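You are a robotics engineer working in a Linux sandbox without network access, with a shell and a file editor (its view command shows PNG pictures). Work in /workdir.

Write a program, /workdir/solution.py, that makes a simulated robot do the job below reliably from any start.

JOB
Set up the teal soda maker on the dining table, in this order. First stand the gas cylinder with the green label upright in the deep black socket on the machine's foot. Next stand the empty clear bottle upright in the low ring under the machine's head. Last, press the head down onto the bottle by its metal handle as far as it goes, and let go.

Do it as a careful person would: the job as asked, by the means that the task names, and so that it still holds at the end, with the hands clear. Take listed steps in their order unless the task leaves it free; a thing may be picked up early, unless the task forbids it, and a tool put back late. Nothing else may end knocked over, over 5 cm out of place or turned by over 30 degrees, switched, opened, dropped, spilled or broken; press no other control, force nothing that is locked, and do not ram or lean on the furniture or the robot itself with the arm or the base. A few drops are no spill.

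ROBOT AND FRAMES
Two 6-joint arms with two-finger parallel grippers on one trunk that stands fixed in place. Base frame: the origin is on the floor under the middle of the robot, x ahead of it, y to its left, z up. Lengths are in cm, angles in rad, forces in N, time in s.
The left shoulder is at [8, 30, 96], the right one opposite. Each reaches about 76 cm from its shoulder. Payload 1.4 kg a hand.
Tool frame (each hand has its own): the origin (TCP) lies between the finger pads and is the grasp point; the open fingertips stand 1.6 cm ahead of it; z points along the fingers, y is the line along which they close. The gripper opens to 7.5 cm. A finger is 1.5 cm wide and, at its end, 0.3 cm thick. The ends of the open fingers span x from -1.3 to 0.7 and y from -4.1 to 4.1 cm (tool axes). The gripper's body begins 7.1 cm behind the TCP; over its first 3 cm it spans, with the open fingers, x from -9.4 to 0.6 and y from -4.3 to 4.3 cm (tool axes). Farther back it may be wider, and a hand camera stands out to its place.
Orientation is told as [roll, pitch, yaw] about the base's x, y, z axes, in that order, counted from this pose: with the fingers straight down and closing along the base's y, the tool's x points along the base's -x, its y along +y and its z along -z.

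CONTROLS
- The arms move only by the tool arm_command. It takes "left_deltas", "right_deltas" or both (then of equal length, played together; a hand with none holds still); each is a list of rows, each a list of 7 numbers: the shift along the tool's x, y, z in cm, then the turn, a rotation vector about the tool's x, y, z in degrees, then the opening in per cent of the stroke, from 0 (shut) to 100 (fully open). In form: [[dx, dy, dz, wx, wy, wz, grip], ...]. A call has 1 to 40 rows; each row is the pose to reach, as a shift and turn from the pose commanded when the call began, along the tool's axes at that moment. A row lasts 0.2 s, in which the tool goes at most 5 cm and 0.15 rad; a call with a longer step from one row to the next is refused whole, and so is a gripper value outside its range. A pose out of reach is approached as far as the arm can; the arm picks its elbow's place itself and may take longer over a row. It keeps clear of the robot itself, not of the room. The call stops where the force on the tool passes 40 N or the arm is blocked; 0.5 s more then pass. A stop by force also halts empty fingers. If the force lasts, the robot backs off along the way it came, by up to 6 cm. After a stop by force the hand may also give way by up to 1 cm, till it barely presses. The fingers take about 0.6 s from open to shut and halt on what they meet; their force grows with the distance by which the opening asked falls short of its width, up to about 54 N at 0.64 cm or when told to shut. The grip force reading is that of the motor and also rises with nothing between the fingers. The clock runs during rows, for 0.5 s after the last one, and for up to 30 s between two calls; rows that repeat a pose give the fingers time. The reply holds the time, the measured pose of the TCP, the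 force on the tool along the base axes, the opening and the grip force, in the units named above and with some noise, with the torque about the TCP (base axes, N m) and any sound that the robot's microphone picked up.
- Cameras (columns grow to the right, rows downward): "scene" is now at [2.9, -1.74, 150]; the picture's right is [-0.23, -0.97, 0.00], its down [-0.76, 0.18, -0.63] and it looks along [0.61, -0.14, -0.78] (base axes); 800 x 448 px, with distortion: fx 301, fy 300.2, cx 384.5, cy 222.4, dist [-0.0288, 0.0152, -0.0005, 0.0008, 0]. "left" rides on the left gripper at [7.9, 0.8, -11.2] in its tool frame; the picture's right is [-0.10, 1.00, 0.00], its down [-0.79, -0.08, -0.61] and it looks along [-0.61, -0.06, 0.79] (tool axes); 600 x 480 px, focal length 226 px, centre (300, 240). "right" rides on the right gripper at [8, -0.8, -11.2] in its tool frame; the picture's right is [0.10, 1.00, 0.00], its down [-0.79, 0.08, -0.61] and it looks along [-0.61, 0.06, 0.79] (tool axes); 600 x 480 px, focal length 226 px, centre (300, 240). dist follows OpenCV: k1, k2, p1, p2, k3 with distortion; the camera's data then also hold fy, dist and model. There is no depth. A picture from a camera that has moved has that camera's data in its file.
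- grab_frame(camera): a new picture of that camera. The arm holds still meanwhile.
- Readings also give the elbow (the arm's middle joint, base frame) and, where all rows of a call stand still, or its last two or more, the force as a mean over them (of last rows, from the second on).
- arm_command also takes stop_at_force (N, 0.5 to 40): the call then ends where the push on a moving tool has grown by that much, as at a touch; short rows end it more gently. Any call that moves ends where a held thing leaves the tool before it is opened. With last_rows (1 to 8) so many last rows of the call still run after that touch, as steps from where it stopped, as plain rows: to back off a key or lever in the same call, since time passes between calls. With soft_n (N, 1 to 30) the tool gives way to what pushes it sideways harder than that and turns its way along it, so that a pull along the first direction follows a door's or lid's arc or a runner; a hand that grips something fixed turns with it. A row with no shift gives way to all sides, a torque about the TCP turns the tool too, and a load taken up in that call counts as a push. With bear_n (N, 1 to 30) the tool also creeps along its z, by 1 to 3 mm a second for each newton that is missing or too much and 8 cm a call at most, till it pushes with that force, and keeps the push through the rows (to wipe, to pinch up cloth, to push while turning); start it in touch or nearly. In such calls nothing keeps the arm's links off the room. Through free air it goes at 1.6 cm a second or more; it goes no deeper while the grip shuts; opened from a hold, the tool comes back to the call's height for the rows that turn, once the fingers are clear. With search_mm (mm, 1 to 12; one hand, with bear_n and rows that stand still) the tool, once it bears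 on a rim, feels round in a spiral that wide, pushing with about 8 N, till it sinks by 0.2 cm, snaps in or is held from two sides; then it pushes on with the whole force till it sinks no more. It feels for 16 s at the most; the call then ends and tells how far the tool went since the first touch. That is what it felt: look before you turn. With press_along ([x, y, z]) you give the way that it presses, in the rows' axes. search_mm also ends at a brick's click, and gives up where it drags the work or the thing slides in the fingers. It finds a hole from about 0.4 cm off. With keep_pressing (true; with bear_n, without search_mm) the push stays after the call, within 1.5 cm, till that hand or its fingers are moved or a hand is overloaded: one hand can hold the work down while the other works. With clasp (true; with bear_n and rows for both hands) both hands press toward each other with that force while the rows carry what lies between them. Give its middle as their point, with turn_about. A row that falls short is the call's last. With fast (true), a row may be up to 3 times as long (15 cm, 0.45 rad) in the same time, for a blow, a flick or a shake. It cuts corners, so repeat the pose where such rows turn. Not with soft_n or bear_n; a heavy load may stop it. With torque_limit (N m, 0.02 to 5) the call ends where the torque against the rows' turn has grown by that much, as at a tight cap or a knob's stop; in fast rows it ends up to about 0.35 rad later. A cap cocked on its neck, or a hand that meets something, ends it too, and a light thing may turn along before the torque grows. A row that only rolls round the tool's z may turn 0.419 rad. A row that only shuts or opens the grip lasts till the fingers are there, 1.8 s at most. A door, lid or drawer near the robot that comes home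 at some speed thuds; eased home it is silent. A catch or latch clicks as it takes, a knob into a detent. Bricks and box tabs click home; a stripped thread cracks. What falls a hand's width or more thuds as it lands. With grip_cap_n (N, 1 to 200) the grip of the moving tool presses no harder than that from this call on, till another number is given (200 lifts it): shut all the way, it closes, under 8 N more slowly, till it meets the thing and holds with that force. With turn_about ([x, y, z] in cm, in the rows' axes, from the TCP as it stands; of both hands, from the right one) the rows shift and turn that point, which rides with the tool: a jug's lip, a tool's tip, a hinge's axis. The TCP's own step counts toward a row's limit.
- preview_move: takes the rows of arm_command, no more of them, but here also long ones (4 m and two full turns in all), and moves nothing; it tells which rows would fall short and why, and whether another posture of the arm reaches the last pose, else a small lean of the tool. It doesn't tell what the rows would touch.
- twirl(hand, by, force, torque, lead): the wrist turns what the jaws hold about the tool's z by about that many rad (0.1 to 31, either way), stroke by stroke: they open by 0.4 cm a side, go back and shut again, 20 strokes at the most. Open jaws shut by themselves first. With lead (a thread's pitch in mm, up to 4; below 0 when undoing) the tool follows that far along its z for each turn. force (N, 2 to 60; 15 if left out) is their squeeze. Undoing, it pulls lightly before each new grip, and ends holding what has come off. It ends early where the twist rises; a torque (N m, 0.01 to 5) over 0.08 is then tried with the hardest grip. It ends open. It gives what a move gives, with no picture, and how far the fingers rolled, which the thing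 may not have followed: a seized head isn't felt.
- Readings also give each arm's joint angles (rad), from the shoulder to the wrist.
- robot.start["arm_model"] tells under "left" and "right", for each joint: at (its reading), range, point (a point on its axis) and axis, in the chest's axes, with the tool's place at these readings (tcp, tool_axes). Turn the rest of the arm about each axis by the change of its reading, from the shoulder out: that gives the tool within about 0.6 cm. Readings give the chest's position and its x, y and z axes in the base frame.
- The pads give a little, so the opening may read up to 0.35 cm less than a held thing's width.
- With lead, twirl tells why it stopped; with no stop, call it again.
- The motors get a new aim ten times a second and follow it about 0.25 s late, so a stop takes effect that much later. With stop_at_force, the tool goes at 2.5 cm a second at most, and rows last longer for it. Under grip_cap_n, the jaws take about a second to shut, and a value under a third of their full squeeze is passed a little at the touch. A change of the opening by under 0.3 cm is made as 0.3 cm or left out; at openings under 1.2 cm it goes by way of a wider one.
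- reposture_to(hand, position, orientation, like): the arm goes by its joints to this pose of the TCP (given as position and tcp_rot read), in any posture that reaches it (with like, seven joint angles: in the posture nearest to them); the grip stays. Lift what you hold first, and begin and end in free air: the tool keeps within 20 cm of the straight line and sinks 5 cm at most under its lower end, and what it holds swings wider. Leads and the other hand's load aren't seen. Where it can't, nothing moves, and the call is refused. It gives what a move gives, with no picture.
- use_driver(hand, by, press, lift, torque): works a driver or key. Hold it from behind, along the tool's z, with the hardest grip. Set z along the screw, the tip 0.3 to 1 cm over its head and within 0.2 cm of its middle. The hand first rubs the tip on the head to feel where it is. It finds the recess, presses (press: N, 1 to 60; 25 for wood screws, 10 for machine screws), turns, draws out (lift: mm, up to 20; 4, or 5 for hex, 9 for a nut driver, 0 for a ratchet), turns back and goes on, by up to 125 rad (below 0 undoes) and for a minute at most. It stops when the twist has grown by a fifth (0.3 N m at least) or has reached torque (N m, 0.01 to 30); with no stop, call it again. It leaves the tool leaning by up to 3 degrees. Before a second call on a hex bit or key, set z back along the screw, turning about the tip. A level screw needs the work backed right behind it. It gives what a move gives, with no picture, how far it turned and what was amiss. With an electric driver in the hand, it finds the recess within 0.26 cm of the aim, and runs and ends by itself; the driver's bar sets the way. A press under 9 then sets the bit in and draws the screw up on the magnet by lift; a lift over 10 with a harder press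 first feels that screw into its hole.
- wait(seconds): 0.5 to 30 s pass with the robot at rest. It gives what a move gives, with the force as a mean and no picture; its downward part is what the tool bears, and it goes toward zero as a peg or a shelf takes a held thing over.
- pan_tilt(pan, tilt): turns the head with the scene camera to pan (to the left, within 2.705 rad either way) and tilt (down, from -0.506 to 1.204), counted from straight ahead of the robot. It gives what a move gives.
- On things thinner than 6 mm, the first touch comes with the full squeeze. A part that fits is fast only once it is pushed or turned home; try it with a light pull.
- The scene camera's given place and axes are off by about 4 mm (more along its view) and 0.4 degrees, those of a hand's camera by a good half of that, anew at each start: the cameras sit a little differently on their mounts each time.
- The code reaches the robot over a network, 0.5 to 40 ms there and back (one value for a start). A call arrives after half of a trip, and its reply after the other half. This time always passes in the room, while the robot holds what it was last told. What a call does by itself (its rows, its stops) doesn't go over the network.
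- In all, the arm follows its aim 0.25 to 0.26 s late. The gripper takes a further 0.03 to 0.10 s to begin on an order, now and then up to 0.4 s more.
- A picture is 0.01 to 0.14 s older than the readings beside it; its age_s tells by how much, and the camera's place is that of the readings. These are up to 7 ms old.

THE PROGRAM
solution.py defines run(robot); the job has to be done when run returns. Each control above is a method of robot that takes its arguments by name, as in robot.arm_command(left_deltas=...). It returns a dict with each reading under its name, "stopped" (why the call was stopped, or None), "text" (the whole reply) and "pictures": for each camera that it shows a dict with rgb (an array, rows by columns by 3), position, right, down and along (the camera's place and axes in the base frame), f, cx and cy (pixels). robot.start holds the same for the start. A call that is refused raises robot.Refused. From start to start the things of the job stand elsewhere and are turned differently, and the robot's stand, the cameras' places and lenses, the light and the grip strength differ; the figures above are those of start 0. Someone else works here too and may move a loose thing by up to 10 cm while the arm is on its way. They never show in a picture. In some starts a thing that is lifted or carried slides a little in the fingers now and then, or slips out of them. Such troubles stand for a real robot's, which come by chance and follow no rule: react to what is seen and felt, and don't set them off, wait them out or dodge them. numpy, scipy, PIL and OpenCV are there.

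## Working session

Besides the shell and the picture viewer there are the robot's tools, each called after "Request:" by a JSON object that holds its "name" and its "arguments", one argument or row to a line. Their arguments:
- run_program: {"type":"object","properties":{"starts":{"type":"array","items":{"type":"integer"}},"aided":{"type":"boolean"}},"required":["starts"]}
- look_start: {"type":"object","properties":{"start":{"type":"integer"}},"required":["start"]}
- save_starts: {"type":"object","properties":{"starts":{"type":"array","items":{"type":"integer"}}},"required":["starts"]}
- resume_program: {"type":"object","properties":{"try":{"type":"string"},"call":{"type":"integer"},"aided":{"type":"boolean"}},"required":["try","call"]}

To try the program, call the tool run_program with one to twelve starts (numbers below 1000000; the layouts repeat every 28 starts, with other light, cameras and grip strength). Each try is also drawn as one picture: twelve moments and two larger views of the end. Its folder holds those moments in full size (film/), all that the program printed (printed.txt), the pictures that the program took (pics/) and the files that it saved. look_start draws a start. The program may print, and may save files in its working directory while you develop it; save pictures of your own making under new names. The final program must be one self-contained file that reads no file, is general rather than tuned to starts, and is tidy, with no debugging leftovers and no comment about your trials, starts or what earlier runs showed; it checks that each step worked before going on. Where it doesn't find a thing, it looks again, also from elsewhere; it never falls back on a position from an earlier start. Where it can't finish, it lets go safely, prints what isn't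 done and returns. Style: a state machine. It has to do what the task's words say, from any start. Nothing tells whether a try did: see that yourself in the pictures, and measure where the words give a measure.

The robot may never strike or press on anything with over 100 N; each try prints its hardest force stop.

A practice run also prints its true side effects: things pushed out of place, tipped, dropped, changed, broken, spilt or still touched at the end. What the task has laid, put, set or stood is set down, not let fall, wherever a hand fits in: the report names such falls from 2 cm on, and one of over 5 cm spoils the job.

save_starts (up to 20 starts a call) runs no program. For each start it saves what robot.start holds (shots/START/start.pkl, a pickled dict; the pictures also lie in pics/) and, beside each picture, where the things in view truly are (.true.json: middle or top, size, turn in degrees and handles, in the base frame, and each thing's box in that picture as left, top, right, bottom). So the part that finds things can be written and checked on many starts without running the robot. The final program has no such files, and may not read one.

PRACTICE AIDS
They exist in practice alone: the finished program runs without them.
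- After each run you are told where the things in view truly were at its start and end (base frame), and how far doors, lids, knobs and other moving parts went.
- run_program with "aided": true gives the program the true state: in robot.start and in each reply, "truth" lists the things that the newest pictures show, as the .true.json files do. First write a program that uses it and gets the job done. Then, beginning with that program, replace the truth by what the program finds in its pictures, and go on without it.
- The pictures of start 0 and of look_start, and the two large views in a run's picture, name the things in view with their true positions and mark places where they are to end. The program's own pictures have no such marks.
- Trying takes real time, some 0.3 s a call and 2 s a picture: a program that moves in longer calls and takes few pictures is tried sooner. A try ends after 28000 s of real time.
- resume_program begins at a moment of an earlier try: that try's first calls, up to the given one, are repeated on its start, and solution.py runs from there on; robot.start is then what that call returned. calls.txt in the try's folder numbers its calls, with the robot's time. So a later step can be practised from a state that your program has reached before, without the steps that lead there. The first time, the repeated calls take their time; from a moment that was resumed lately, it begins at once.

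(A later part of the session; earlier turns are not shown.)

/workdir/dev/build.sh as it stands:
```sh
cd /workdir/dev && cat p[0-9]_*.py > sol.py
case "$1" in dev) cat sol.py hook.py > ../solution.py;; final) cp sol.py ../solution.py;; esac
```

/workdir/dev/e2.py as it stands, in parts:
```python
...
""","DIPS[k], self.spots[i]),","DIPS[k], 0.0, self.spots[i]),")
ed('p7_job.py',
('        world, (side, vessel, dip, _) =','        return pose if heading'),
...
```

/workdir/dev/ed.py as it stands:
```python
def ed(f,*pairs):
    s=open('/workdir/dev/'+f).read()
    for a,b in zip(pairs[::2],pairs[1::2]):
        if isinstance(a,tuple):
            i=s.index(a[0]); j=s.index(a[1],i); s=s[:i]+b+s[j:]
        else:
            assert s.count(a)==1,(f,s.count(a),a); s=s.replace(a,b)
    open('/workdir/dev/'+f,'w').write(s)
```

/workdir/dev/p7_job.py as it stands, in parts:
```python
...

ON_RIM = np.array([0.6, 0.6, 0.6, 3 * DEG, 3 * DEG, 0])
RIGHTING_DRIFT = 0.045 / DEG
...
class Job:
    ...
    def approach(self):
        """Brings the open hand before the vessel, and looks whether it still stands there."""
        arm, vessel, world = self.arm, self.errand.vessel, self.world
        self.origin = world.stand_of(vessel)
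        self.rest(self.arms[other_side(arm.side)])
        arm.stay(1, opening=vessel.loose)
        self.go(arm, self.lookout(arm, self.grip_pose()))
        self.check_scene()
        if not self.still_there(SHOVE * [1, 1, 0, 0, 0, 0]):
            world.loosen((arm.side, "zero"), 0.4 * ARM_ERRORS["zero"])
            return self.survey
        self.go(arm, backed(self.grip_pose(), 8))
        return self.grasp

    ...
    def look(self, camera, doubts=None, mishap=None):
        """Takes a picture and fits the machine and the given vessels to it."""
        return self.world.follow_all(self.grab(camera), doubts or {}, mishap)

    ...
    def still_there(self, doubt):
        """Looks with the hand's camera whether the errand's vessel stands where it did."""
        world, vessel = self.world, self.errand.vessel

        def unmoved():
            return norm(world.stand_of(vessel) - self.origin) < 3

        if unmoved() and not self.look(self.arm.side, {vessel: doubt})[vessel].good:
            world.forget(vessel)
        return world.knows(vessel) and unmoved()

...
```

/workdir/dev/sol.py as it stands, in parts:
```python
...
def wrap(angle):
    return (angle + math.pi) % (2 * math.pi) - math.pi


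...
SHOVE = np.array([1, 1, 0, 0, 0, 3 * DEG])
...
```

```bash
cd /workdir/dev; python - <<'E'
from ed import ed
ed('p7_job.py',
 "        if not self.still_there(SHOVE * [1, 1, 0, 0, 0, 0]):", "        if not self.still_there(LEVEL_SHOVE):",
 "not self.look(self.arm.side, {vessel: doubt})[vessel].good:", "not self.look(self.arm.side, {vessel: doubt}, LEVEL_SHOVE)[vessel].good:",
 "ON_RIM = ", "LEVEL_SHOVE = SHOVE * [1, 1, 0, 0, 0, 0]\nON_RIM = ")
E
grep -n "wrap(" p*.py; sh build.sh dev; python smoke.py; cat smoke.py; awk 'length>100{print FILENAME": "FNR}' p*.py
```

```text
p1_geometry.py:43:def wrap(angle):
import runpy,pickle,os
os.chdir('/tmp')
class R:
    start=pickle.load(open('/workdir/shots/1/start.pkl','rb')); Refused=KeyError
    def pan_tilt(s,**k): return dict(s.start,text='')
    wait=grab_frame=pan_tilt
    def arm_command(s,**k): raise SystemExit('smoke ok')
runpy.run_path('/workdir/solution.py')['run'](R())smoke ok
```

```bash
cd /workdir/dev; python - <<'E'
from ed import ed
ed('p1_geometry.py', 'def wrap(angle):\n    return (angle + math.pi) % (2 * math.pi) - math.pi\n\n\n', '')
E
sh build.sh dev; python - <<'E'
import ast,re,collections
s=open('/workdir/dev/sol.py').read(); t=ast.parse(s)
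loads=collections.Counter()
for n in ast.walk(t):
    if isinstance(n,ast.Name) and isinstance(n.ctx,ast.Load): loads[n.id]+=1
    if isinstance(n,ast.Attribute) and isinstance(n.ctx,ast.Load): loads[n.attr]+=1
for n in ast.walk(t):
    if isinstance(n,(ast.FunctionDef,ast.ClassDef)) and not loads[n.name] and not n.name.startswith('__'): print('unused def',n.name)
    if isinstance(n,ast.Name) and isinstance(n.ctx,ast.Store) and not loads[n.id] and n.id!='_': print('unused name',n.id,n.lineno)
    if isinstance(n,ast.Attribute) and isinstance(n.ctx,ast.Store) and not loads[n.attr]: print('unused attr',n.attr,n.lineno)
for f in ast.walk(t):
    if isinstance(f,ast.FunctionDef):
        L={n.id for n in ast.walk(f) if isinstance(n,ast.Name) and isinstance(n.ctx,ast.Load)}
        for n in ast.walk(f):
            if isinstance(n,ast.Name) and isinstance(n.ctx,ast.Store) and n.id not in L and n.id!='_': print('local unused',f.name,n.id)
        for a in f.args.args:
            if a.arg not in L and a.arg!='self': print('arg unused',f.name,a.arg)
E
python smoke.py
```

```text
unused attr __doc__ 993
arg unused outline focalsmoke ok
```

Request:
{"name": "run_program", "arguments": {
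  "starts": [69,125,153,100,101,102,103,104],
  "aided": true
}}

```text
start 69: the program ran to its end; ended at 252 s after 209 calls; force stops 0; side effects: soda head was not taken as far as it goes; picture: runs/019_start69/film.png
truly, at the start (base frame, cm): gas cylinder middle [81.9, -18.0, 88.5], turned -90.0 degrees; gas cylinder bay top [54.8, -4.0, 78.2], turned 180.0 degrees; soda bottle middle [37.8, -11.9, 88.5], turned -105.0 degrees; soda bottle seat top [70.5, -4.0, 78.2], turned 180.0 degrees; soda maker head middle [62.7, -3.2, 118.7], slid to 0.09 (shut 0.0, open 13.1); soda maker middle [63.0, -4.0, 99.7], turned 180.0 degrees
truly, at the end (base frame, cm): gas cylinder middle [72.2, -26.3, 79.0], turned -38.0 degrees; gas cylinder bay top [54.8, -4.0, 78.2], turned 180.0 degrees; soda bottle middle [69.5, 16.1, 88.5], turned -65.0 degrees; soda bottle seat top [70.5, -4.0, 78.2], turned 180.0 degrees; soda maker head middle [62.7, -3.2, 118.7], slid to 0.09 (shut 0.0, open 13.1); soda maker middle [63.0, -4.0, 99.7], turned 180.0 degrees
truly, parts that move: soda maker head slides from 0 (shut) to 131 (open) mm: 0.9 at the start, 0.9 to 0.9 on the way, 0.9 at the end; fizz key slides from 0 (shut) to 3 (open) mm: -0 at the start, -0 to -0 on the way, -0 at the end
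lift: the right arm was stopped in row 4 (right hand): the arm was blocked; the commanded pose is now the measured one
lift: the gas cylinder left the right hand
survey: not found: gas cylinder
survey: not found: gas cylinder
survey: not found: gas cylinder
survey: not found: gas cylinder
survey: not found: gas cylinder
Not done: the gas cylinder is not in its place; the bottle is not in its place; the head is not down.
calls 209 cpu 61 grasps 3 slide 0.0

start 125: the program ran to its end; ended at 448 s after 324 calls; force stops 0; side effects: none; picture: runs/019_start125/film.png
truly, at the start (base frame, cm): gas cylinder middle [81.9, -18.0, 88.5], turned -90.0 degrees; gas cylinder bay top [54.8, -4.0, 78.2], turned 180.0 degrees; soda bottle middle [37.8, -11.9, 88.5], turned -105.0 degrees; soda bottle seat top [70.5, -4.0, 78.2], turned 180.0 degrees; soda maker head middle [62.7, -3.2, 118.7], slid to 0.09 (shut 0.0, open 13.1); soda maker middle [63.0, -4.0, 99.7], turned 180.0 degrees
truly, at the end (base frame, cm): gas cylinder middle [54.8, -4.0, 90.7], turned -130.0 degrees; gas cylinder bay top [54.8, -4.0, 78.2], turned -180.0 degrees; soda bottle middle [70.5, -3.3, 90.7], turned -100.0 degrees; soda bottle seat top [70.5, -4.0, 78.2], turned -180.0 degrees; soda maker head middle [62.7, -3.2, 105.7], slid to 13.1 (shut 0.0, open 13.1); soda maker middle [63.0, -4.0, 99.7], turned -180.0 degrees; fizz key middle [70.5, -3.6, 107.9], slid to -0.0 (shut 0.0, open 0.3)
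truly, parts that move: soda maker head slides from 0 (shut) to 131 (open) mm: 0.9 at the start, 0.9 to 131 on the way, 131 at the end; fizz key slides from 0 (shut) to 3 (open) mm: -0 at the start, -0 to -0 on the way, -0 at the end
carry: the bottle left the left hand
Done.
calls 324 cpu 84 grasps 4 slide 13.0

start 153: the program ran to its end; ended at 475 s after 333 calls; force stops 0; side effects: none; picture: runs/019_start153/film.png
truly, at the start (base frame, cm): gas cylinder middle [81.9, -18.0, 88.5], turned -90.0 degrees; gas cylinder bay top [54.8, -4.0, 78.2], turned 180.0 degrees; soda bottle middle [37.8, -11.9, 88.5], turned -105.0 degrees; soda bottle seat top [70.5, -4.0, 78.2], turned 180.0 degrees; soda maker head middle [62.7, -3.2, 118.7], slid to 0.09 (shut 0.0, open 13.1); soda maker middle [63.0, -4.0, 99.7], turned 180.0 degrees
truly, at the end (base frame, cm): gas cylinder middle [54.5, -3.9, 90.7], turned -132.0 degrees; gas cylinder bay top [54.8, -4.0, 78.2], turned 180.0 degrees; soda bottle middle [70.5, -3.8, 90.7], turned -109.0 degrees; soda bottle seat top [70.5, -4.0, 78.2], turned 180.0 degrees; soda maker head middle [62.7, -3.2, 105.7], slid to 13.1 (shut 0.0, open 13.1); soda maker middle [63.0, -4.0, 99.7], turned 180.0 degrees; fizz key middle [70.5, -3.6, 107.9], slid to -0.0 (shut 0.0, open 0.3)
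truly, parts that move: soda maker head slides from 0 (shut) to 131 (open) mm: 0.9 at the start, 0.9 to 131 on the way, 131 at the end; fizz key slides from 0 (shut) to 3 (open) mm: -0 at the start, -0 to -0 on the way, -0 at the end
Done.
calls 333 cpu 119 grasps 4 slide 13.0

start 100: the program ran to its end; ended at 418 s after 332 calls; force stops 0; side effects: none; picture: runs/019_start100/film.png
truly, at the start (base frame, cm): gas cylinder middle [71.9, -18.0, 88.5], turned -90.0 degrees; gas cylinder bay top [44.8, -4.0, 78.2], turned 180.0 degrees; soda bottle middle [24.8, -20.0, 88.5], turned -13.0 degrees; soda bottle seat top [60.5, -4.0, 78.2], turned 180.0 degrees; soda maker head middle [52.7, -3.2, 118.7], slid to 0.09 (shut 0.0, open 13.1); soda maker middle [53.0, -4.0, 99.7], turned 180.0 degrees; ballpoint pen middle [74.2, -7.2, 76.5], turned -42.0 degrees; dining chair middle [62.0, -20.0, 42.4], turned 180.0 degrees
truly, at the end (base frame, cm): gas cylinder middle [45.0, -4.1, 90.7], turned -136.0 degrees; gas cylinder bay top [44.8, -4.0, 78.2], turned -180.0 degrees; soda bottle middle [60.5, -3.8, 90.7], turned -2.0 degrees; soda bottle seat top [60.5, -4.0, 78.2], turned -180.0 degrees; soda maker head middle [52.7, -3.2, 105.7], slid to 13.1 (shut 0.0, open 13.1); soda maker middle [53.0, -4.0, 99.7], turned -180.0 degrees; fizz key middle [60.5, -3.6, 107.9], slid to -0.0 (shut 0.0, open 0.3)
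truly, parts that move: soda maker head slides from 0 (shut) to 131 (open) mm: 0.9 at the start, 0.9 to 131 on the way, 131 at the end; fizz key slides from 0 (shut) to 3 (open) mm: -0 at the start, -0 to -0 on the way, -0 at the end
Done.
calls 332 cpu 51 grasps 4 slide 13.0

start 101: the program ran to its end; ended at 371 s after 289 calls; force stops 0; side effects: none; picture: runs/019_start101/film.png
truly, at the start (base frame, cm): gas cylinder middle [76.9, -13.0, 88.5], turned -90.0 degrees; gas cylinder bay top [49.8, 1.0, 78.2], turned 180.0 degrees; soda bottle middle [30.0, -8.9, 88.5], turned -116.0 degrees; soda bottle seat top [65.5, 1.0, 78.2], turned 180.0 degrees; soda maker head middle [57.7, 1.8, 118.7], slid to 0.09 (shut 0.0, open 13.1); soda maker middle [58.0, 1.0, 99.7], turned 180.0 degrees
truly, at the end (base frame, cm): gas cylinder middle [50.0, 0.7, 90.7], turned -134.0 degrees; gas cylinder bay top [49.8, 1.0, 78.2], turned -180.0 degrees; soda bottle middle [65.5, 0.8, 90.7], turned -132.0 degrees; soda bottle seat top [65.5, 1.0, 78.2], turned -180.0 degrees; soda maker head middle [57.7, 1.8, 105.7], slid to 13.1 (shut 0.0, open 13.1); soda maker middle [58.0, 1.0, 99.7], turned -180.0 degrees; fizz key middle [65.5, 1.4, 107.9], slid to -0.0 (shut 0.0, open 0.3)
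truly, parts that move: soda maker head slides from 0 (shut) to 131 (open) mm: 0.9 at the start, 0.9 to 131 on the way, 131 at the end; fizz key slides from 0 (shut) to 3 (open) mm: -0 at the start, -0 to -0 on the way, -0 at the end
Done.
calls 289 cpu 42 grasps 3 slide 13.0

start 102: the program ran to its end; ended at 419 s after 335 calls; force stops 0; side effects: none; picture: runs/019_start102/film.png
truly, at the start (base frame, cm): gas cylinder middle [76.9, -8.0, 88.5], turned -90.0 degrees; gas cylinder bay top [49.8, 6.0, 78.2], turned 180.0 degrees; soda bottle middle [30.5, -13.1, 88.5], turned -150.0 degrees; soda maker head middle [57.7, 6.8, 118.7], slid to 0.09 (shut 0.0, open 13.1); soda maker middle [58.0, 6.0, 99.7], turned 180.0 degrees
truly, at the end (base frame, cm): gas cylinder middle [50.1, 6.0, 90.7], turned -108.0 degrees; gas cylinder bay top [49.8, 6.0, 78.2], turned -180.0 degrees; soda bottle middle [65.2, 5.9, 90.7], turned -160.0 degrees; soda bottle seat top [65.5, 6.0, 78.2], turned -180.0 degrees; soda maker head middle [57.7, 6.8, 105.7], slid to 13.1 (shut 0.0, open 13.1); soda maker middle [58.0, 6.0, 99.7], turned -180.0 degrees; fizz key middle [65.5, 6.4, 107.9], slid to -0.0 (shut 0.0, open 0.3)
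truly, parts that move: soda maker head slides from 0 (shut) to 131 (open) mm: 0.9 at the start, 0.9 to 131 on the way, 131 at the end; fizz key slides from 0 (shut) to 3 (open) mm: -0 at the start, -0 to -0 on the way, -0 at the end
Done.
calls 335 cpu 51 grasps 4 slide 13.0

start 103: the program ran to its end; ended at 373 s after 293 calls; force stops 0; side effects: none; picture: runs/019_start103/film.png
truly, at the start (base frame, cm): gas cylinder middle [76.9, -18.0, 88.5], turned -90.0 degrees; gas cylinder bay top [49.8, -4.0, 78.2], turned 180.0 degrees; soda bottle middle [34.4, -14.5, 88.5], turned 89.0 degrees; soda bottle seat top [65.5, -4.0, 78.2], turned 180.0 degrees; soda maker head middle [57.7, -3.2, 118.7], slid to 0.09 (shut 0.0, open 13.1); soda maker middle [58.0, -4.0, 99.7], turned 180.0 degrees
truly, at the end (base frame, cm): gas cylinder middle [50.0, -4.4, 90.7], turned -139.0 degrees; gas cylinder bay top [49.8, -4.0, 78.2], turned -180.0 degrees; soda bottle middle [65.7, -3.4, 90.7], turned 76.0 degrees; soda bottle seat top [65.5, -4.0, 78.2], turned -180.0 degrees; soda maker head middle [57.7, -3.2, 105.7], slid to 13.1 (shut 0.0, open 13.1); soda maker middle [58.0, -4.0, 99.7], turned -180.0 degrees; fizz key middle [65.5, -3.6, 107.9], slid to -0.0 (shut 0.0, open 0.3)
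truly, parts that move: soda maker head slides from 0 (shut) to 131 (open) mm: 0.9 at the start, 0.9 to 131 on the way, 131 at the end; fizz key slides from 0 (shut) to 3 (open) mm: -0 at the start, -0 to -0 on the way, -0 at the end
Done.
calls 293 cpu 43 grasps 3 slide 13.0

start 104: the program ran to its end; ended at 430 s after 344 calls; force stops 0; side effects: none; picture: runs/019_start104/film.png
truly, at the start (base frame, cm): gas cylinder middle [76.9, -8.0, 88.5], turned -90.0 degrees; gas cylinder bay top [49.8, 6.0, 78.2], turned 180.0 degrees; soda bottle middle [30.0, -10.3, 88.5], turned -67.0 degrees; soda maker head middle [57.7, 6.8, 118.7], slid to 0.09 (shut 0.0, open 13.1); soda maker middle [58.0, 6.0, 99.7], turned 180.0 degrees
truly, at the end (base frame, cm): gas cylinder middle [49.8, 5.8, 90.7], turned -96.0 degrees; gas cylinder bay top [49.8, 6.0, 78.2], turned -180.0 degrees; soda bottle middle [64.9, 6.4, 90.7], turned -82.0 degrees; soda bottle seat top [65.5, 6.0, 78.2], turned -180.0 degrees; soda maker head middle [57.7, 6.8, 105.7], slid to 13.1 (shut 0.0, open 13.1); soda maker middle [58.0, 6.0, 99.7], turned -180.0 degrees; fizz key middle [65.5, 6.4, 107.9], slid to -0.0 (shut 0.0, open 0.3)
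truly, parts that move: soda maker head slides from 0 (shut) to 131 (open) mm: 0.9 at the start, 0.9 to 131 on the way, 131 at the end; fizz key slides from 0 (shut) to 3 (open) mm: -0 at the start, -0 to -0 on the way, -0 at the end
Done.
calls 344 cpu 51 grasps 4 slide 13.0
```

```bash
cd /workdir/dev; cat lg; grep -n "^==\|XX\|!!" ../runs/019_start69/log.txt | cut -c1-220
```

```text
#!/bin/sh
# lg run from to : compact log between calls
awk -v a=$2 -v b=$3 '{if($1=="m")n=$2; else if($1=="==")n=$4; else if($1=="fit"||$1=="BAD")n=$4; if(n>=a&&n<=b)print}' /workdir/runs/$1/log.txt | sed 's/  */ /g; s/\[ /[/g; s/ \]/]/g; s/ zero .*//; s/true tilt/tt/' | if [ -z "$4" ]; then sed 's/ lag \[[^]]*\]//'; else cat; fi | cut -c1-200
1:== begin call 0 t 0.0
11:== survey call 0 t 0.0
15:== choose call 3 t 6.9
16:== approach call 3 t 6.9 left bottle dip 15 [69.8  15.67 75.96]
26:== grasp call 11 t 25.4
40:== lift call 24 t 40.4
45:== carry call 28 t 44.0
65:== set_down call 45 t 64.0 -13 0
73:== let_go call 52 t 72.9
81:== survey call 59 t 86.2
85:== choose call 62 t 88.2
86:== approach call 62 t 88.2 right gas cylinder dip 0 None
95:== grasp call 69 t 100.1
112:== lift call 85 t 118.7
113:  !! 86 stopped in row 4 (right hand): the arm was blocked; the commanded pose is now the measured one joints allow a turn about the tool's z of: [1.92, -2.094]
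120:  !! 87 stopped (right hand): the held thing left the tool; the commanded pose is now the measured one -0.529, 1.532, 0.066]
127:  XX Setback('the right arm was stopped in row 4 (right hand): the arm was blocked; the commanded pose is now the measured one')
128:== recover call 87 t 121.2
131:== survey call 89 t 122.2
135:== choose call 92 t 124.6
136:== lift call 92 t 124.6
138:  XX Setback('the gas cylinder left the right hand')
139:== recover call 93 t 127.9
147:== survey call 97 t 136.1
173:  XX Setback('not found: gas cylinder')
174:== recover call 117 t 156.0
179:== survey call 120 t 159.0
204:  XX Setback('not found: gas cylinder')
205:== recover call 140 t 179.8
210:== survey call 143 t 182.9
235:  XX Setback('not found: gas cylinder')
236:== recover call 163 t 203.9
241:== survey call 166 t 207.0
266:  XX Setback('not found: gas cylinder')
267:== recover call 186 t 228.1
272:== survey call 189 t 231.1
297:  XX Setback('not found: gas cylinder')
298:== give_up call 209 t 252.2
```

View /workdir/runs/019_start69/film.png

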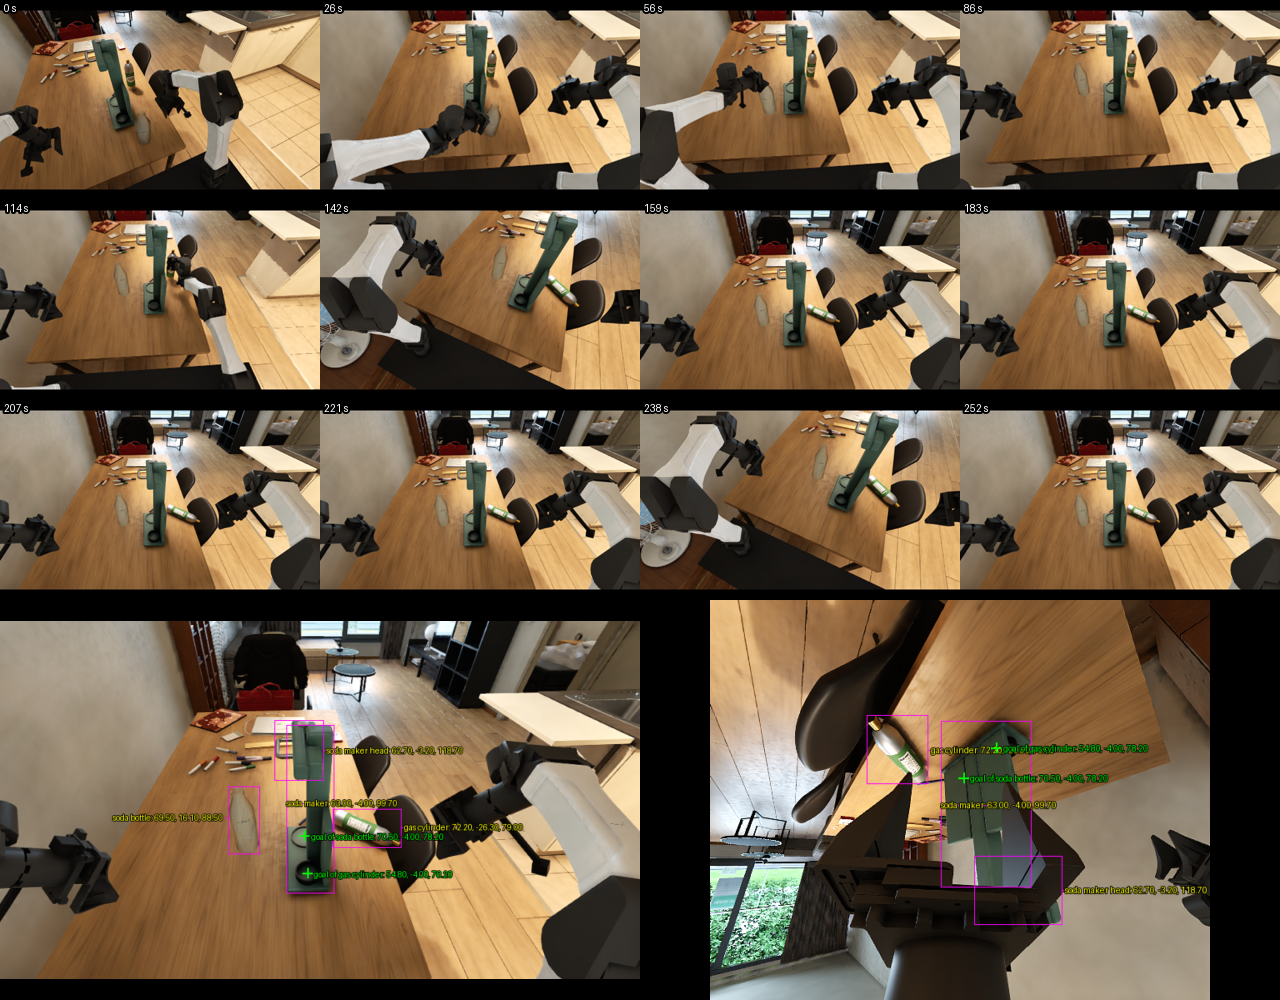

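```bash
cd /workdir/dev; ./lg 019_start69 62 97 lag; sed -n 84,96p ../runs/019_start69/calls.txt | cut -c1-300; grep -c "arm was blocked" ../runs/0{12,13,14,16,18,19}_*/log.txt | grep -v ":0"
```

```text
 fit 0.60/330 d0.2 62 scene mac [62.99 -4.39 75.97] -0.3
 fit 0.54/188 d0.1 62 scene gas table [19.09 -14. 0.01] tilt [-0.02 -0.02] ERR [0.19 -0.01 0.01] tt 0
 fit 0.66/165 d0.8 62 scene bot table [6.93 20.19 0.01] tilt [-0.03 -0.03] ERR [0.42 0.08 0.01] tt 0
== choose call 62 t 88.2
== approach call 62 t 88.2 right gas cylinder dip 0 None
 m 63 r 1 [34.4 -35.5 104.3] err [-0.12 -0.01 -0.] lag [0. 0.2 -0.2 -0. 0.2 -0.1] b0.0 w 7.5 Fz -1.4 T [18.9 -14. 0.] 0
 m 64 r 16 [62.2 -22.8 96.2] err [-0.18 -0.17 -0.06] lag [0.2 0.1 0. -0.6 -0.3 0.2] b0.0 w 7.5 Fz 0.6 T [18.9 -14. 0.] 0
 fit 0.59/330 d0.2 66 scene mac [62.92 -4.42 75.96] -0.3
 fit 0.54/188 d0.1 66 scene gas table [19.09 -14. 0.01] tilt [-0.03 -0.03] ERR [0.18 -0. 0.01] tt 0
 fit 0.66/165 d0.3 66 scene bot table [6.96 20.2 0.01] tilt [-0.04 -0.05] ERR [0.45 0.09 0.01] tt 0
 fit 0.64/190 d1.6 68 right gas table [19.47 -13.07 0.01] tilt [-0.03 -0.02] ERR [0.56 0.93 0.01] tt 0
 fit 0.67/51 d3.1 68 right mac [63. -4.41 76.03] -0.3
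 m 69 r 9 [74.4 -19.4 89.8] err [-0.04 -0.05 0.08] lag [0. 0.2 -0.2 -0.2 0.1 -0.2] b0.0 w 7.5 Fz 3.2 T [18.9 -14. 0.] 0
== grasp call 69 t 100.1
 fit 0.67/120 d0.7 71 right gas table [19.26 -13.75 0.03] tilt [-0.06 0.01] ERR [0.34 0.25 0.03] tt 0
 BAD 0.87/18 d0.5 71 right mac [63. -4.41 76.02] -0.3
 m 72 r 4 [78.1 -18.8 90.] err [-0.03 0.09 0.17] lag [-0.1 0.1 -0.4 0.8 0.2 -0.1] b0.0 w 7.5 Fz 3.5 T [18.9 -14. 0.] 0
 fit 0.69/113 d2.6 74 right gas table [18.78 -14. 0.06] tilt [-0.05 0.] ERR [-0.13 0. 0.06] tt 0
 BAD 0.84/17 d0.5 74 right mac [63. -4.41 76.01] -0.3
 m 75 r 5 [82.1 -18.7 90.6] err [-0.05 -0.14 0.09] lag [0.2 0.9 -1.9 1.2 -0.3 -0.2] b0.0 w 7.5 Fz 3.5 T [18.9 -14. 0.] 0
 m 76 r 4 [82.1 -18.6 90.5] err [-0.03 -0.06 0.06] lag [0.1 0.7 -1.5 1.2 -0.1 -0.] b0.0 w 7.5 Fz 1.9 T [18.9 -14. 0.] 0
 fit 0.71/70 d2.0 78 right gas table [17.61 -15.05 0.05] tilt [-0.05 0.] ERR [-1.3 -1.05 0.05] tt 0
 BAD 0.00/11 d0.0 78 right mac [63.01 -4.41 76.] -0.3
 m 79 r 4 [81.4 -19.3 89.6] err [-0.06 0.21 -1.22] lag [-0.2 -1.3 0.9 -0.6 0.3 0.2] b0.0 w 7.5 Fz -2.5 T [18.9 -14. 0.] 0
 m 80 r 4 [81.5 -19.4 89.9] err [-0. 0.12 -0.85] lag [-0.1 -1.1 1.1 -0.8 0.1 -0.] b0.0 w 7.5 Fz -1.9 T [18.9 -14. 0.] 0
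 m 81 r 4 [81.5 -19.5 90.4] err [0.02 0. -0.37] lag [-0. -0.5 0.7 -0.5 0.1 -0.] b0.0 w 7.5 Fz -2.2 T [18.9 -14. 0.] 0
 m 82 r 4 [81.5 -19.5 90.8] err [0.01 0. 0.01] lag [0.1 -0.1 0.2 -0.1 -0.5 -0.1] b0.0 w 7.5 Fz -1.7 T [18.9 -14. 0.] 0
 m 83 r 4 [81.5 -19.2 90.9] err [-0.04 0.26 0.14] lag [-0.1 0.1 -0.1 0.1 -0.6 -0.] b0.0 w 5.98 Fz -2.3 T [18.9 -14. 0.] 0
 m 84 r 3 [81.5 -19.2 90.9] err [-0.04 0.27 0.14] lag [-0. 0.1 -0.1 0.2 -0.8 0.] b0.0 w 5.91 Fz -0.4 T [18.9 -14. 0.] 0
 m 85 r 8 [81.6 -19.3 91.4] err [0.06 0.2 0.63] lag [0. 0.3 -0.3 1.2 -0.7 -0.1] b8.4 w 5.91 Fz -6.1 T [18.9 -14. 0.] 0
== lift call 85 t 118.7
 !! 86 stopped in row 4 (right hand): the arm was blocked; the commanded pose is now the measured one joints allow a turn about the tool's z of: [1.92, -2.094]
chest position: [-0.01, 0.01, 96.01]
chest axes: [[1.0, 0.0, 0.0], [0.0, 1.0, 0.0], [0.0, 0.0, 1.0]]
head pan, tilt: [-0.07, 0.901]
stops so far: 1
stopped in row 4 (right hand): the arm was blocked; the commanded pose is now the measured one
 m 86 r 4 [81.7 -19.3 101.9] err [0.46 0.26 9.96] lag [-0.1 4.1 1.5 7.7 -0.1 -0.2] b9.3 w 5.96 Fz 1.8 T [18.6 -14.2 0.] 0
 !! 87 stopped (right hand): the held thing left the tool; the commanded pose is now the measured one -0.529, 1.532, 0.066]
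right_elbow: [32.79, -26.5, 104.48]
chest position: [-0.01, 0.01, 96.01]
chest axes: [[1.0, 0.0, 0.0], [0.0, 1.0, 0.0], [0.0, 0.0, 1.0]]
head pan, tilt: [-0.07, 0.901]
stops so far: 1
stopped (right hand): the held thing left the tool; the commanded pose is now the measured one
 XX Setback('the right arm was stopped in row 4 (right hand): the arm was blocked; the commanded pose is now the measured one')
== recover call 87 t 121.2
 fit 0.57/26 d2.0 89 right mac [62.99 -4.42 76.01] -0.3
 BAD 0.06/54 d0.2 89 right gas right [21.53 -14.34 10.93] tilt [-13.11 -1.9] grip [-0.73 0. 16.12] ERR [0.07 -0.55 10.59] tt 0
== survey call 89 t 122.2
 fit 0.59/330 d0.2 92 scene mac [62.98 -4.43 76.01] -0.3
 BAD 0.10/133 d1.5 92 scene gas right [21.54 -14.33 10.93] tilt [-13.11 -1.9] grip [-0.73 0. 16.12] ERR [0.07 -0.54 10.59] tt 0
 fit 0.67/165 d0.2 92 scene bot table [6.96 20.22 0.01] tilt [-0.08 -0.04] ERR [0.44 0.11 0.01] tt 0
== choose call 92 t 124.6
== lift call 92 t 124.6
 m 93 r 11 [82.1 -19.4 100.3] err [-0.14 -0.16 2.61] lag [0.1 8.1 -15.2 12. -0. 0.] b9.3 w 0.0 Fz 2.7 T [18.6 -14.2 0.] 0
 XX Setback('the gas cylinder left the right hand')
== recover call 93 t 127.9
 m 94 r 4 [81. -19.2 99.3] err [-1.24 -0.05 1.65] lag [-0.1 13.6 -26. 14.8 -0.6 2.1] b0.0 w 7.5 Fz 10.8 T [18.2 -16.1 0.2] 9
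 fit 0.60/330 d0.1 96 scene mac [62.98 -4.43 76.] -0.3
 BAD 0.31/103 d0.5 96 scene gas table [18.46 -14.92 0.] tilt [-0.05 -0.] ERR [0.25 1.18 -0.2] tt 9
 search 96 scene gas table [30.24 -19.01 0.04] tilt [-0.06 -0.] ERR [12.02 -2.91 -0.16] tt 9
 fit 0.67/165 d0.2 96 scene bot table [6.98 20.22 0.01] tilt [-0.09 -0.06] ERR [0.46 0.11 0.01] tt 0
 ?? 97 ['right hand out of reach, approached as far as the arm can: row 21 (row 21: joint 4 at its end (1 is at the shoulder); short by 1.6 cm and 0.035 rad)', "right joints allow a turn about the too
 m 97 r 25 [40.7 -33. 104.9] err [5.41 1.95 0.35] lag [-9.7 -24.9 31.7 -17.5 9. -13.8] b0.0 w 7.5 Fz -2.1 T [9.2 -22.3 -9.5] 90
== survey call 97 t 136.1
84 116.5 s arm_command
85 118.7 s arm_command
86 120.5 s arm_command
87 121.2 s reposture_to
88 122.2 s wait
89 122.2 s grab_frame
90 123.6 s pan_tilt
91 124.6 s wait
92 124.6 s grab_frame
93 127.9 s arm_command
94 129.2 s arm_command
95 130.3 s wait
96 130.3 s grab_frame
../runs/012_start15/log.txt:3
../runs/013_start19/log.txt:2
../runs/014_start21/log.txt:2
../runs/019_start69/log.txt:3
```

```bash
cd /workdir/dev; for r in 012_start15 013_start19 014_start21; do echo "--- $r"; grep -n "!!.*blocked" ../runs/$r/log.txt | cut -c1-90; n=$(grep "!!.*blocked" ../runs/$r/log.txt | head -1 | awk '{print $2}'); ./lg $r $((n-1)) $((n+8)) | grep -v "^chest\|^head\|^stops\|^stopped\|^right_\|^left_" | cut -c1-170; done; echo; grep -h -A8 "!!.*left the tool" ../runs/0{13,14,16,18,19}_*/log.txt | grep "^    m" | sed 's/  */ /g' | sed 's/ lag \[[^]]*\]//' | cut -c1-150
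```

```text
--- 012_start15
312:  !! 271 stopped in row 4 (left hand): the arm was blocked (hand on something outside)
 m 270 l 4 [67.6 15. 105.1] err [0.19 0.04 -0.04] b-24.0 w 0.0 Fz 26.8 (13.1, [62.9, 9.2, 99.7])
 !! 271 stopped in row 4 (left hand): the arm was blocked (hand on something outside); the commanded pose is now the measured one t the tool's z of: [2.269, -1.745]
 m 271 l 4 [67.7 15.2 107.2] err [0.33 0.25 2.1] b-26.0 w 0.0 Fz 1.1 (13.1, [62.9, 9.2, 99.7])
 XX Setback('the left arm was stopped in row 4 (left hand): the arm was blocked (hand on something outside); the commanded pose is now the measured one')
== recover call 271 t 343.2
 m 272 l 4 [67.7 15.2 106.9] err [-0.05 -0.02 -0.31] b0.0 w 0.0 Fz 1.1 T [6.9 0.3 2.2] 0
 fit 0.49/277 d0.7 274 scene mac [63.16 9.51 76.39] -45.5
 m 275 l 21 [35.1 35.7 105.2] err [0.3 0.45 0.55] b0.0 w 0.0 Fz -2.8 T [6.8 0.3 2.2] 0
== survey call 275 t 350.9
 fit 0.48/278 d1.0 278 scene mac [63.17 9.56 76.39] -45.5
== choose call 278 t 353.0
== reach_handle call 278 t 353.0
 m 279 l 1 [35. 35.8 105.7] err [0.21 0.55 1.07] b0.0 w 0.0 Fz 3.2 T [6.8 0.3 2.2] 0
--- 013_start19
379:  !! 323 stopped in row 4 (left hand): the arm was blocked (hand on something outside)
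 m 322 l 4 [57.2 2.3 104.1] err [0.32 0.05 0.28] b-26.0 w 0.0 Fz 26.2 (13.1, [58.0, -4.0, 99.7])
 !! 323 stopped in row 4 (left hand): the arm was blocked (hand on something outside); the commanded pose is now the measured one [1.92, -2.094]
 m 323 l 4 [57.5 2.2 106.2] err [0.67 0.02 2.41] b-28.0 w 0.0 Fz -0.4 (13.1, [58.0, -4.0, 99.7])
 m 324 l 8 [57.4 2.3 105.6] err [-0.18 0.03 -0.57] b0.0 w 0.0 Fz -0.3 (13.1, [58.0, -4.0, 99.7])
 m 325 l 7 [57.1 2.1 107.7] err [0.19 -0.09 -2.58] b0.0 w 0.0 Fz -2.8 (13.1, [58.0, -4.0, 99.7])
== check_head call 325 t 409.4
 m 326 l 15 [48.8 27.8 99.7] err [-0.41 0.16 0.48] b0.0 w 0.0 Fz -2.4 T [7.8 0.4 2.2] 0
 fit 0.44/221 d1.3 328 left mac [58.66 -3.86 75.86] -0.1
 fit 0.43/115 d1.5 328 left gas machine [-8.34 -0.45 2.2] tilt [0.01 0.03] ERR [-0.23 -0.05 0.] tt 0
 fit 0.53/136 d0.4 328 left bot machine [8.2 -0.09 2.19] tilt [0.01 0.07] ERR [0.41 -0.48 -0.01] tt 0
 XX Setback('the head is not all the way down')
== recover call 330 t 415.4
 m 331 l 4 [49. 27.9 99.3] err [-0.2 0.29 0.08] b0.0 w 0.0 Fz 1.9 T [7.8 0.4 2.2] 0
--- 014_start21
328:  !! 287 stopped in row 4 (left hand): the arm was blocked (hand on something outside)
 m 286 l 4 [58.8 7.4 104.7] err [0.31 0.06 0.48] b-26.0 w 0.0 Fz 27.0 (13.1, [58.0, 1.0, 99.7])
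 !! 287 stopped in row 4 (left hand): the arm was blocked (hand on something outside); the commanded pose is now the measured one l's z of: [1.92, -1.92]
 m 287 l 4 [59. 7.5 106.5] err [0.59 0.11 2.36] b-28.0 w 0.0 Fz -0.4 (13.1, [58.0, 1.0, 99.7])
 m 288 l 8 [59. 7.5 106.3] err [-0.08 -0. -0.21] b0.0 w 0.0 Fz -0.1 (13.1, [58.0, 1.0, 99.7])
 m 289 l 8 [58.7 7.3 109.] err [0.13 -0.04 -1.89] b0.0 w 0.0 Fz -2.5 (13.1, [58.0, 1.0, 99.7])
== check_head call 289 t 372.2
 m 290 l 15 [49. 32.6 99.7] err [0. 0.33 0.16] b0.0 w 0.0 Fz 0.1 T [7.5 0.7 2.2] 0
 fit 0.57/210 d0.7 292 left mac [58.25 0.84 75.81] -0.1
 fit 0.53/126 d0.4 292 left gas machine [-7.99 0.02 2.22] tilt [-0.04 -0.05] ERR [-0.09 0.01 0.02] tt 0
 fit 0.49/108 d0.5 292 left bot machine [7.7 0.55 2.22] tilt [0.07 0.03] ERR [0.21 -0.14 0.02] tt 0
 XX Setback('the head is not all the way down')
== recover call 294 t 378.4
 m 295 l 4 [48.9 32.6 99.2] err [-0.09 0.3 -0.28] b0.0 w 0.0 Fz 1.4 T [7.5 0.7 2.2] 0

 m 24 l 4 [ 32. -9. 105.] err [ 0.16 -0.13 1.07] b1.3 w 0.0 Fz 0.1 T [-25. -8.6 0. ] 0
 m 108 r 4 [ 76.5 -13.2 109.9] err [ 0.95 0.12 14.71] b9.3 w 0.0 Fz -0.7 T [ 18.1 -14.1 0. ] 0
 m 277 l 3 [ 59.1 17.8 106.8] err [-0.08 0.68 1. ] b1.3 w 0.0 Fz 0.5 T [ 1.9 19. 0. ] 0
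 m 88 r 4 [ 72.3 -12.8 108.7] err [ 2.22 0.44 14.14] b9.3 w 0.0 Fz -0.4 T [ 17.4 -14.5 0. ] 0
 m 114 r 4 [ 75.9 -13.9 109.3] err [ 1.16 0.04 14.99] b9.3 w 0.0 Fz 0.7 T [ 17.3 -14.8 0. ] 0
 m 172 r 3 [ 39.8 -1.2 106.2] err [1.64 1.5 7.83] b9.3 w 0.0 Fz -0.1 T [-20.1 -5.3 0. ] 0
 m 90 r 4 [ 77. -18.2 110.7] err [ 0.92 0.14 15.41] b9.3 w 0.0 Fz 0.7 T [ 18.5 -14. 0. ] 0
 m 91 r 4 [ 77. -18.2 110.7] err [ 0. -0.01 0.01] b0.0 w 7.5 Fz -0.2 T [ 18.5 -14. 0. ] 0
 m 31 l 5 [ 32.5 -4. 103.2] err [-0.42 -1.18 0.89] b1.3 w 0.0 Fz 0.6 T [-26.4 -7.5 0. ] 0
 m 78 r 4 [ 75.6 -13.2 112.8] err [ 0.36 0.14 17.07] b9.3 w 0.0 Fz 0.1 T [ 18.3 -14.1 0. ] 0
 m 152 r 4 [ 76.4 -7.7 111.2] err [ 0.14 0.07 15.79] b9.3 w 0.0 Fz -1.4 T [ 18.5 -14.1 0. ] 0
 m 197 r 4 [ 75.2 -8.3 112.9] err [-0.32 -0.33 16.84] b9.3 w 0.0 Fz -0.2 T [ 19. -14.2 0. ] 0
 m 84 r 4 [ 76.7 -13.3 110. ] err [ 0.86 0.17 15.24] b9.3 w 0.0 Fz -1.4 T [ 18.6 -14.2 0. ] 0
 m 109 r 5 [ 36.6 6.8 105. ] err [1.32 1.47 9.33] b9.3 w 0.0 Fz 0.5 T [-22.6 -1.8 0. ] 0
 m 258 r 4 [ 71.9 -20.8 105.4] err [ 2.5 0.2 13.12] b9.3 w 0.0 Fz 0.2 T [ 5.2 -17.1 0. ] 0
 m 259 r 4 [ 71.9 -20.8 105.4] err [-0. -0.02 -0. ] b0.0 w 7.5 Fz -0.7 T [ 5.2 -17.1 0. ] 0
 m 31 l 4 [ 41.5 -5.8 100.9] err [ 0.08 -0.28 1.05] b1.3 w 1.92 Fz 0.0 T [-23.6 -3.3 0. ] 0
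 m 200 l 4 [ 62.4 12. 101.1] err [-0.22 0.52 1.68] b1.3 w 0.07 Fz -1.1 T [-3.8 19.2 0. ] 0
```

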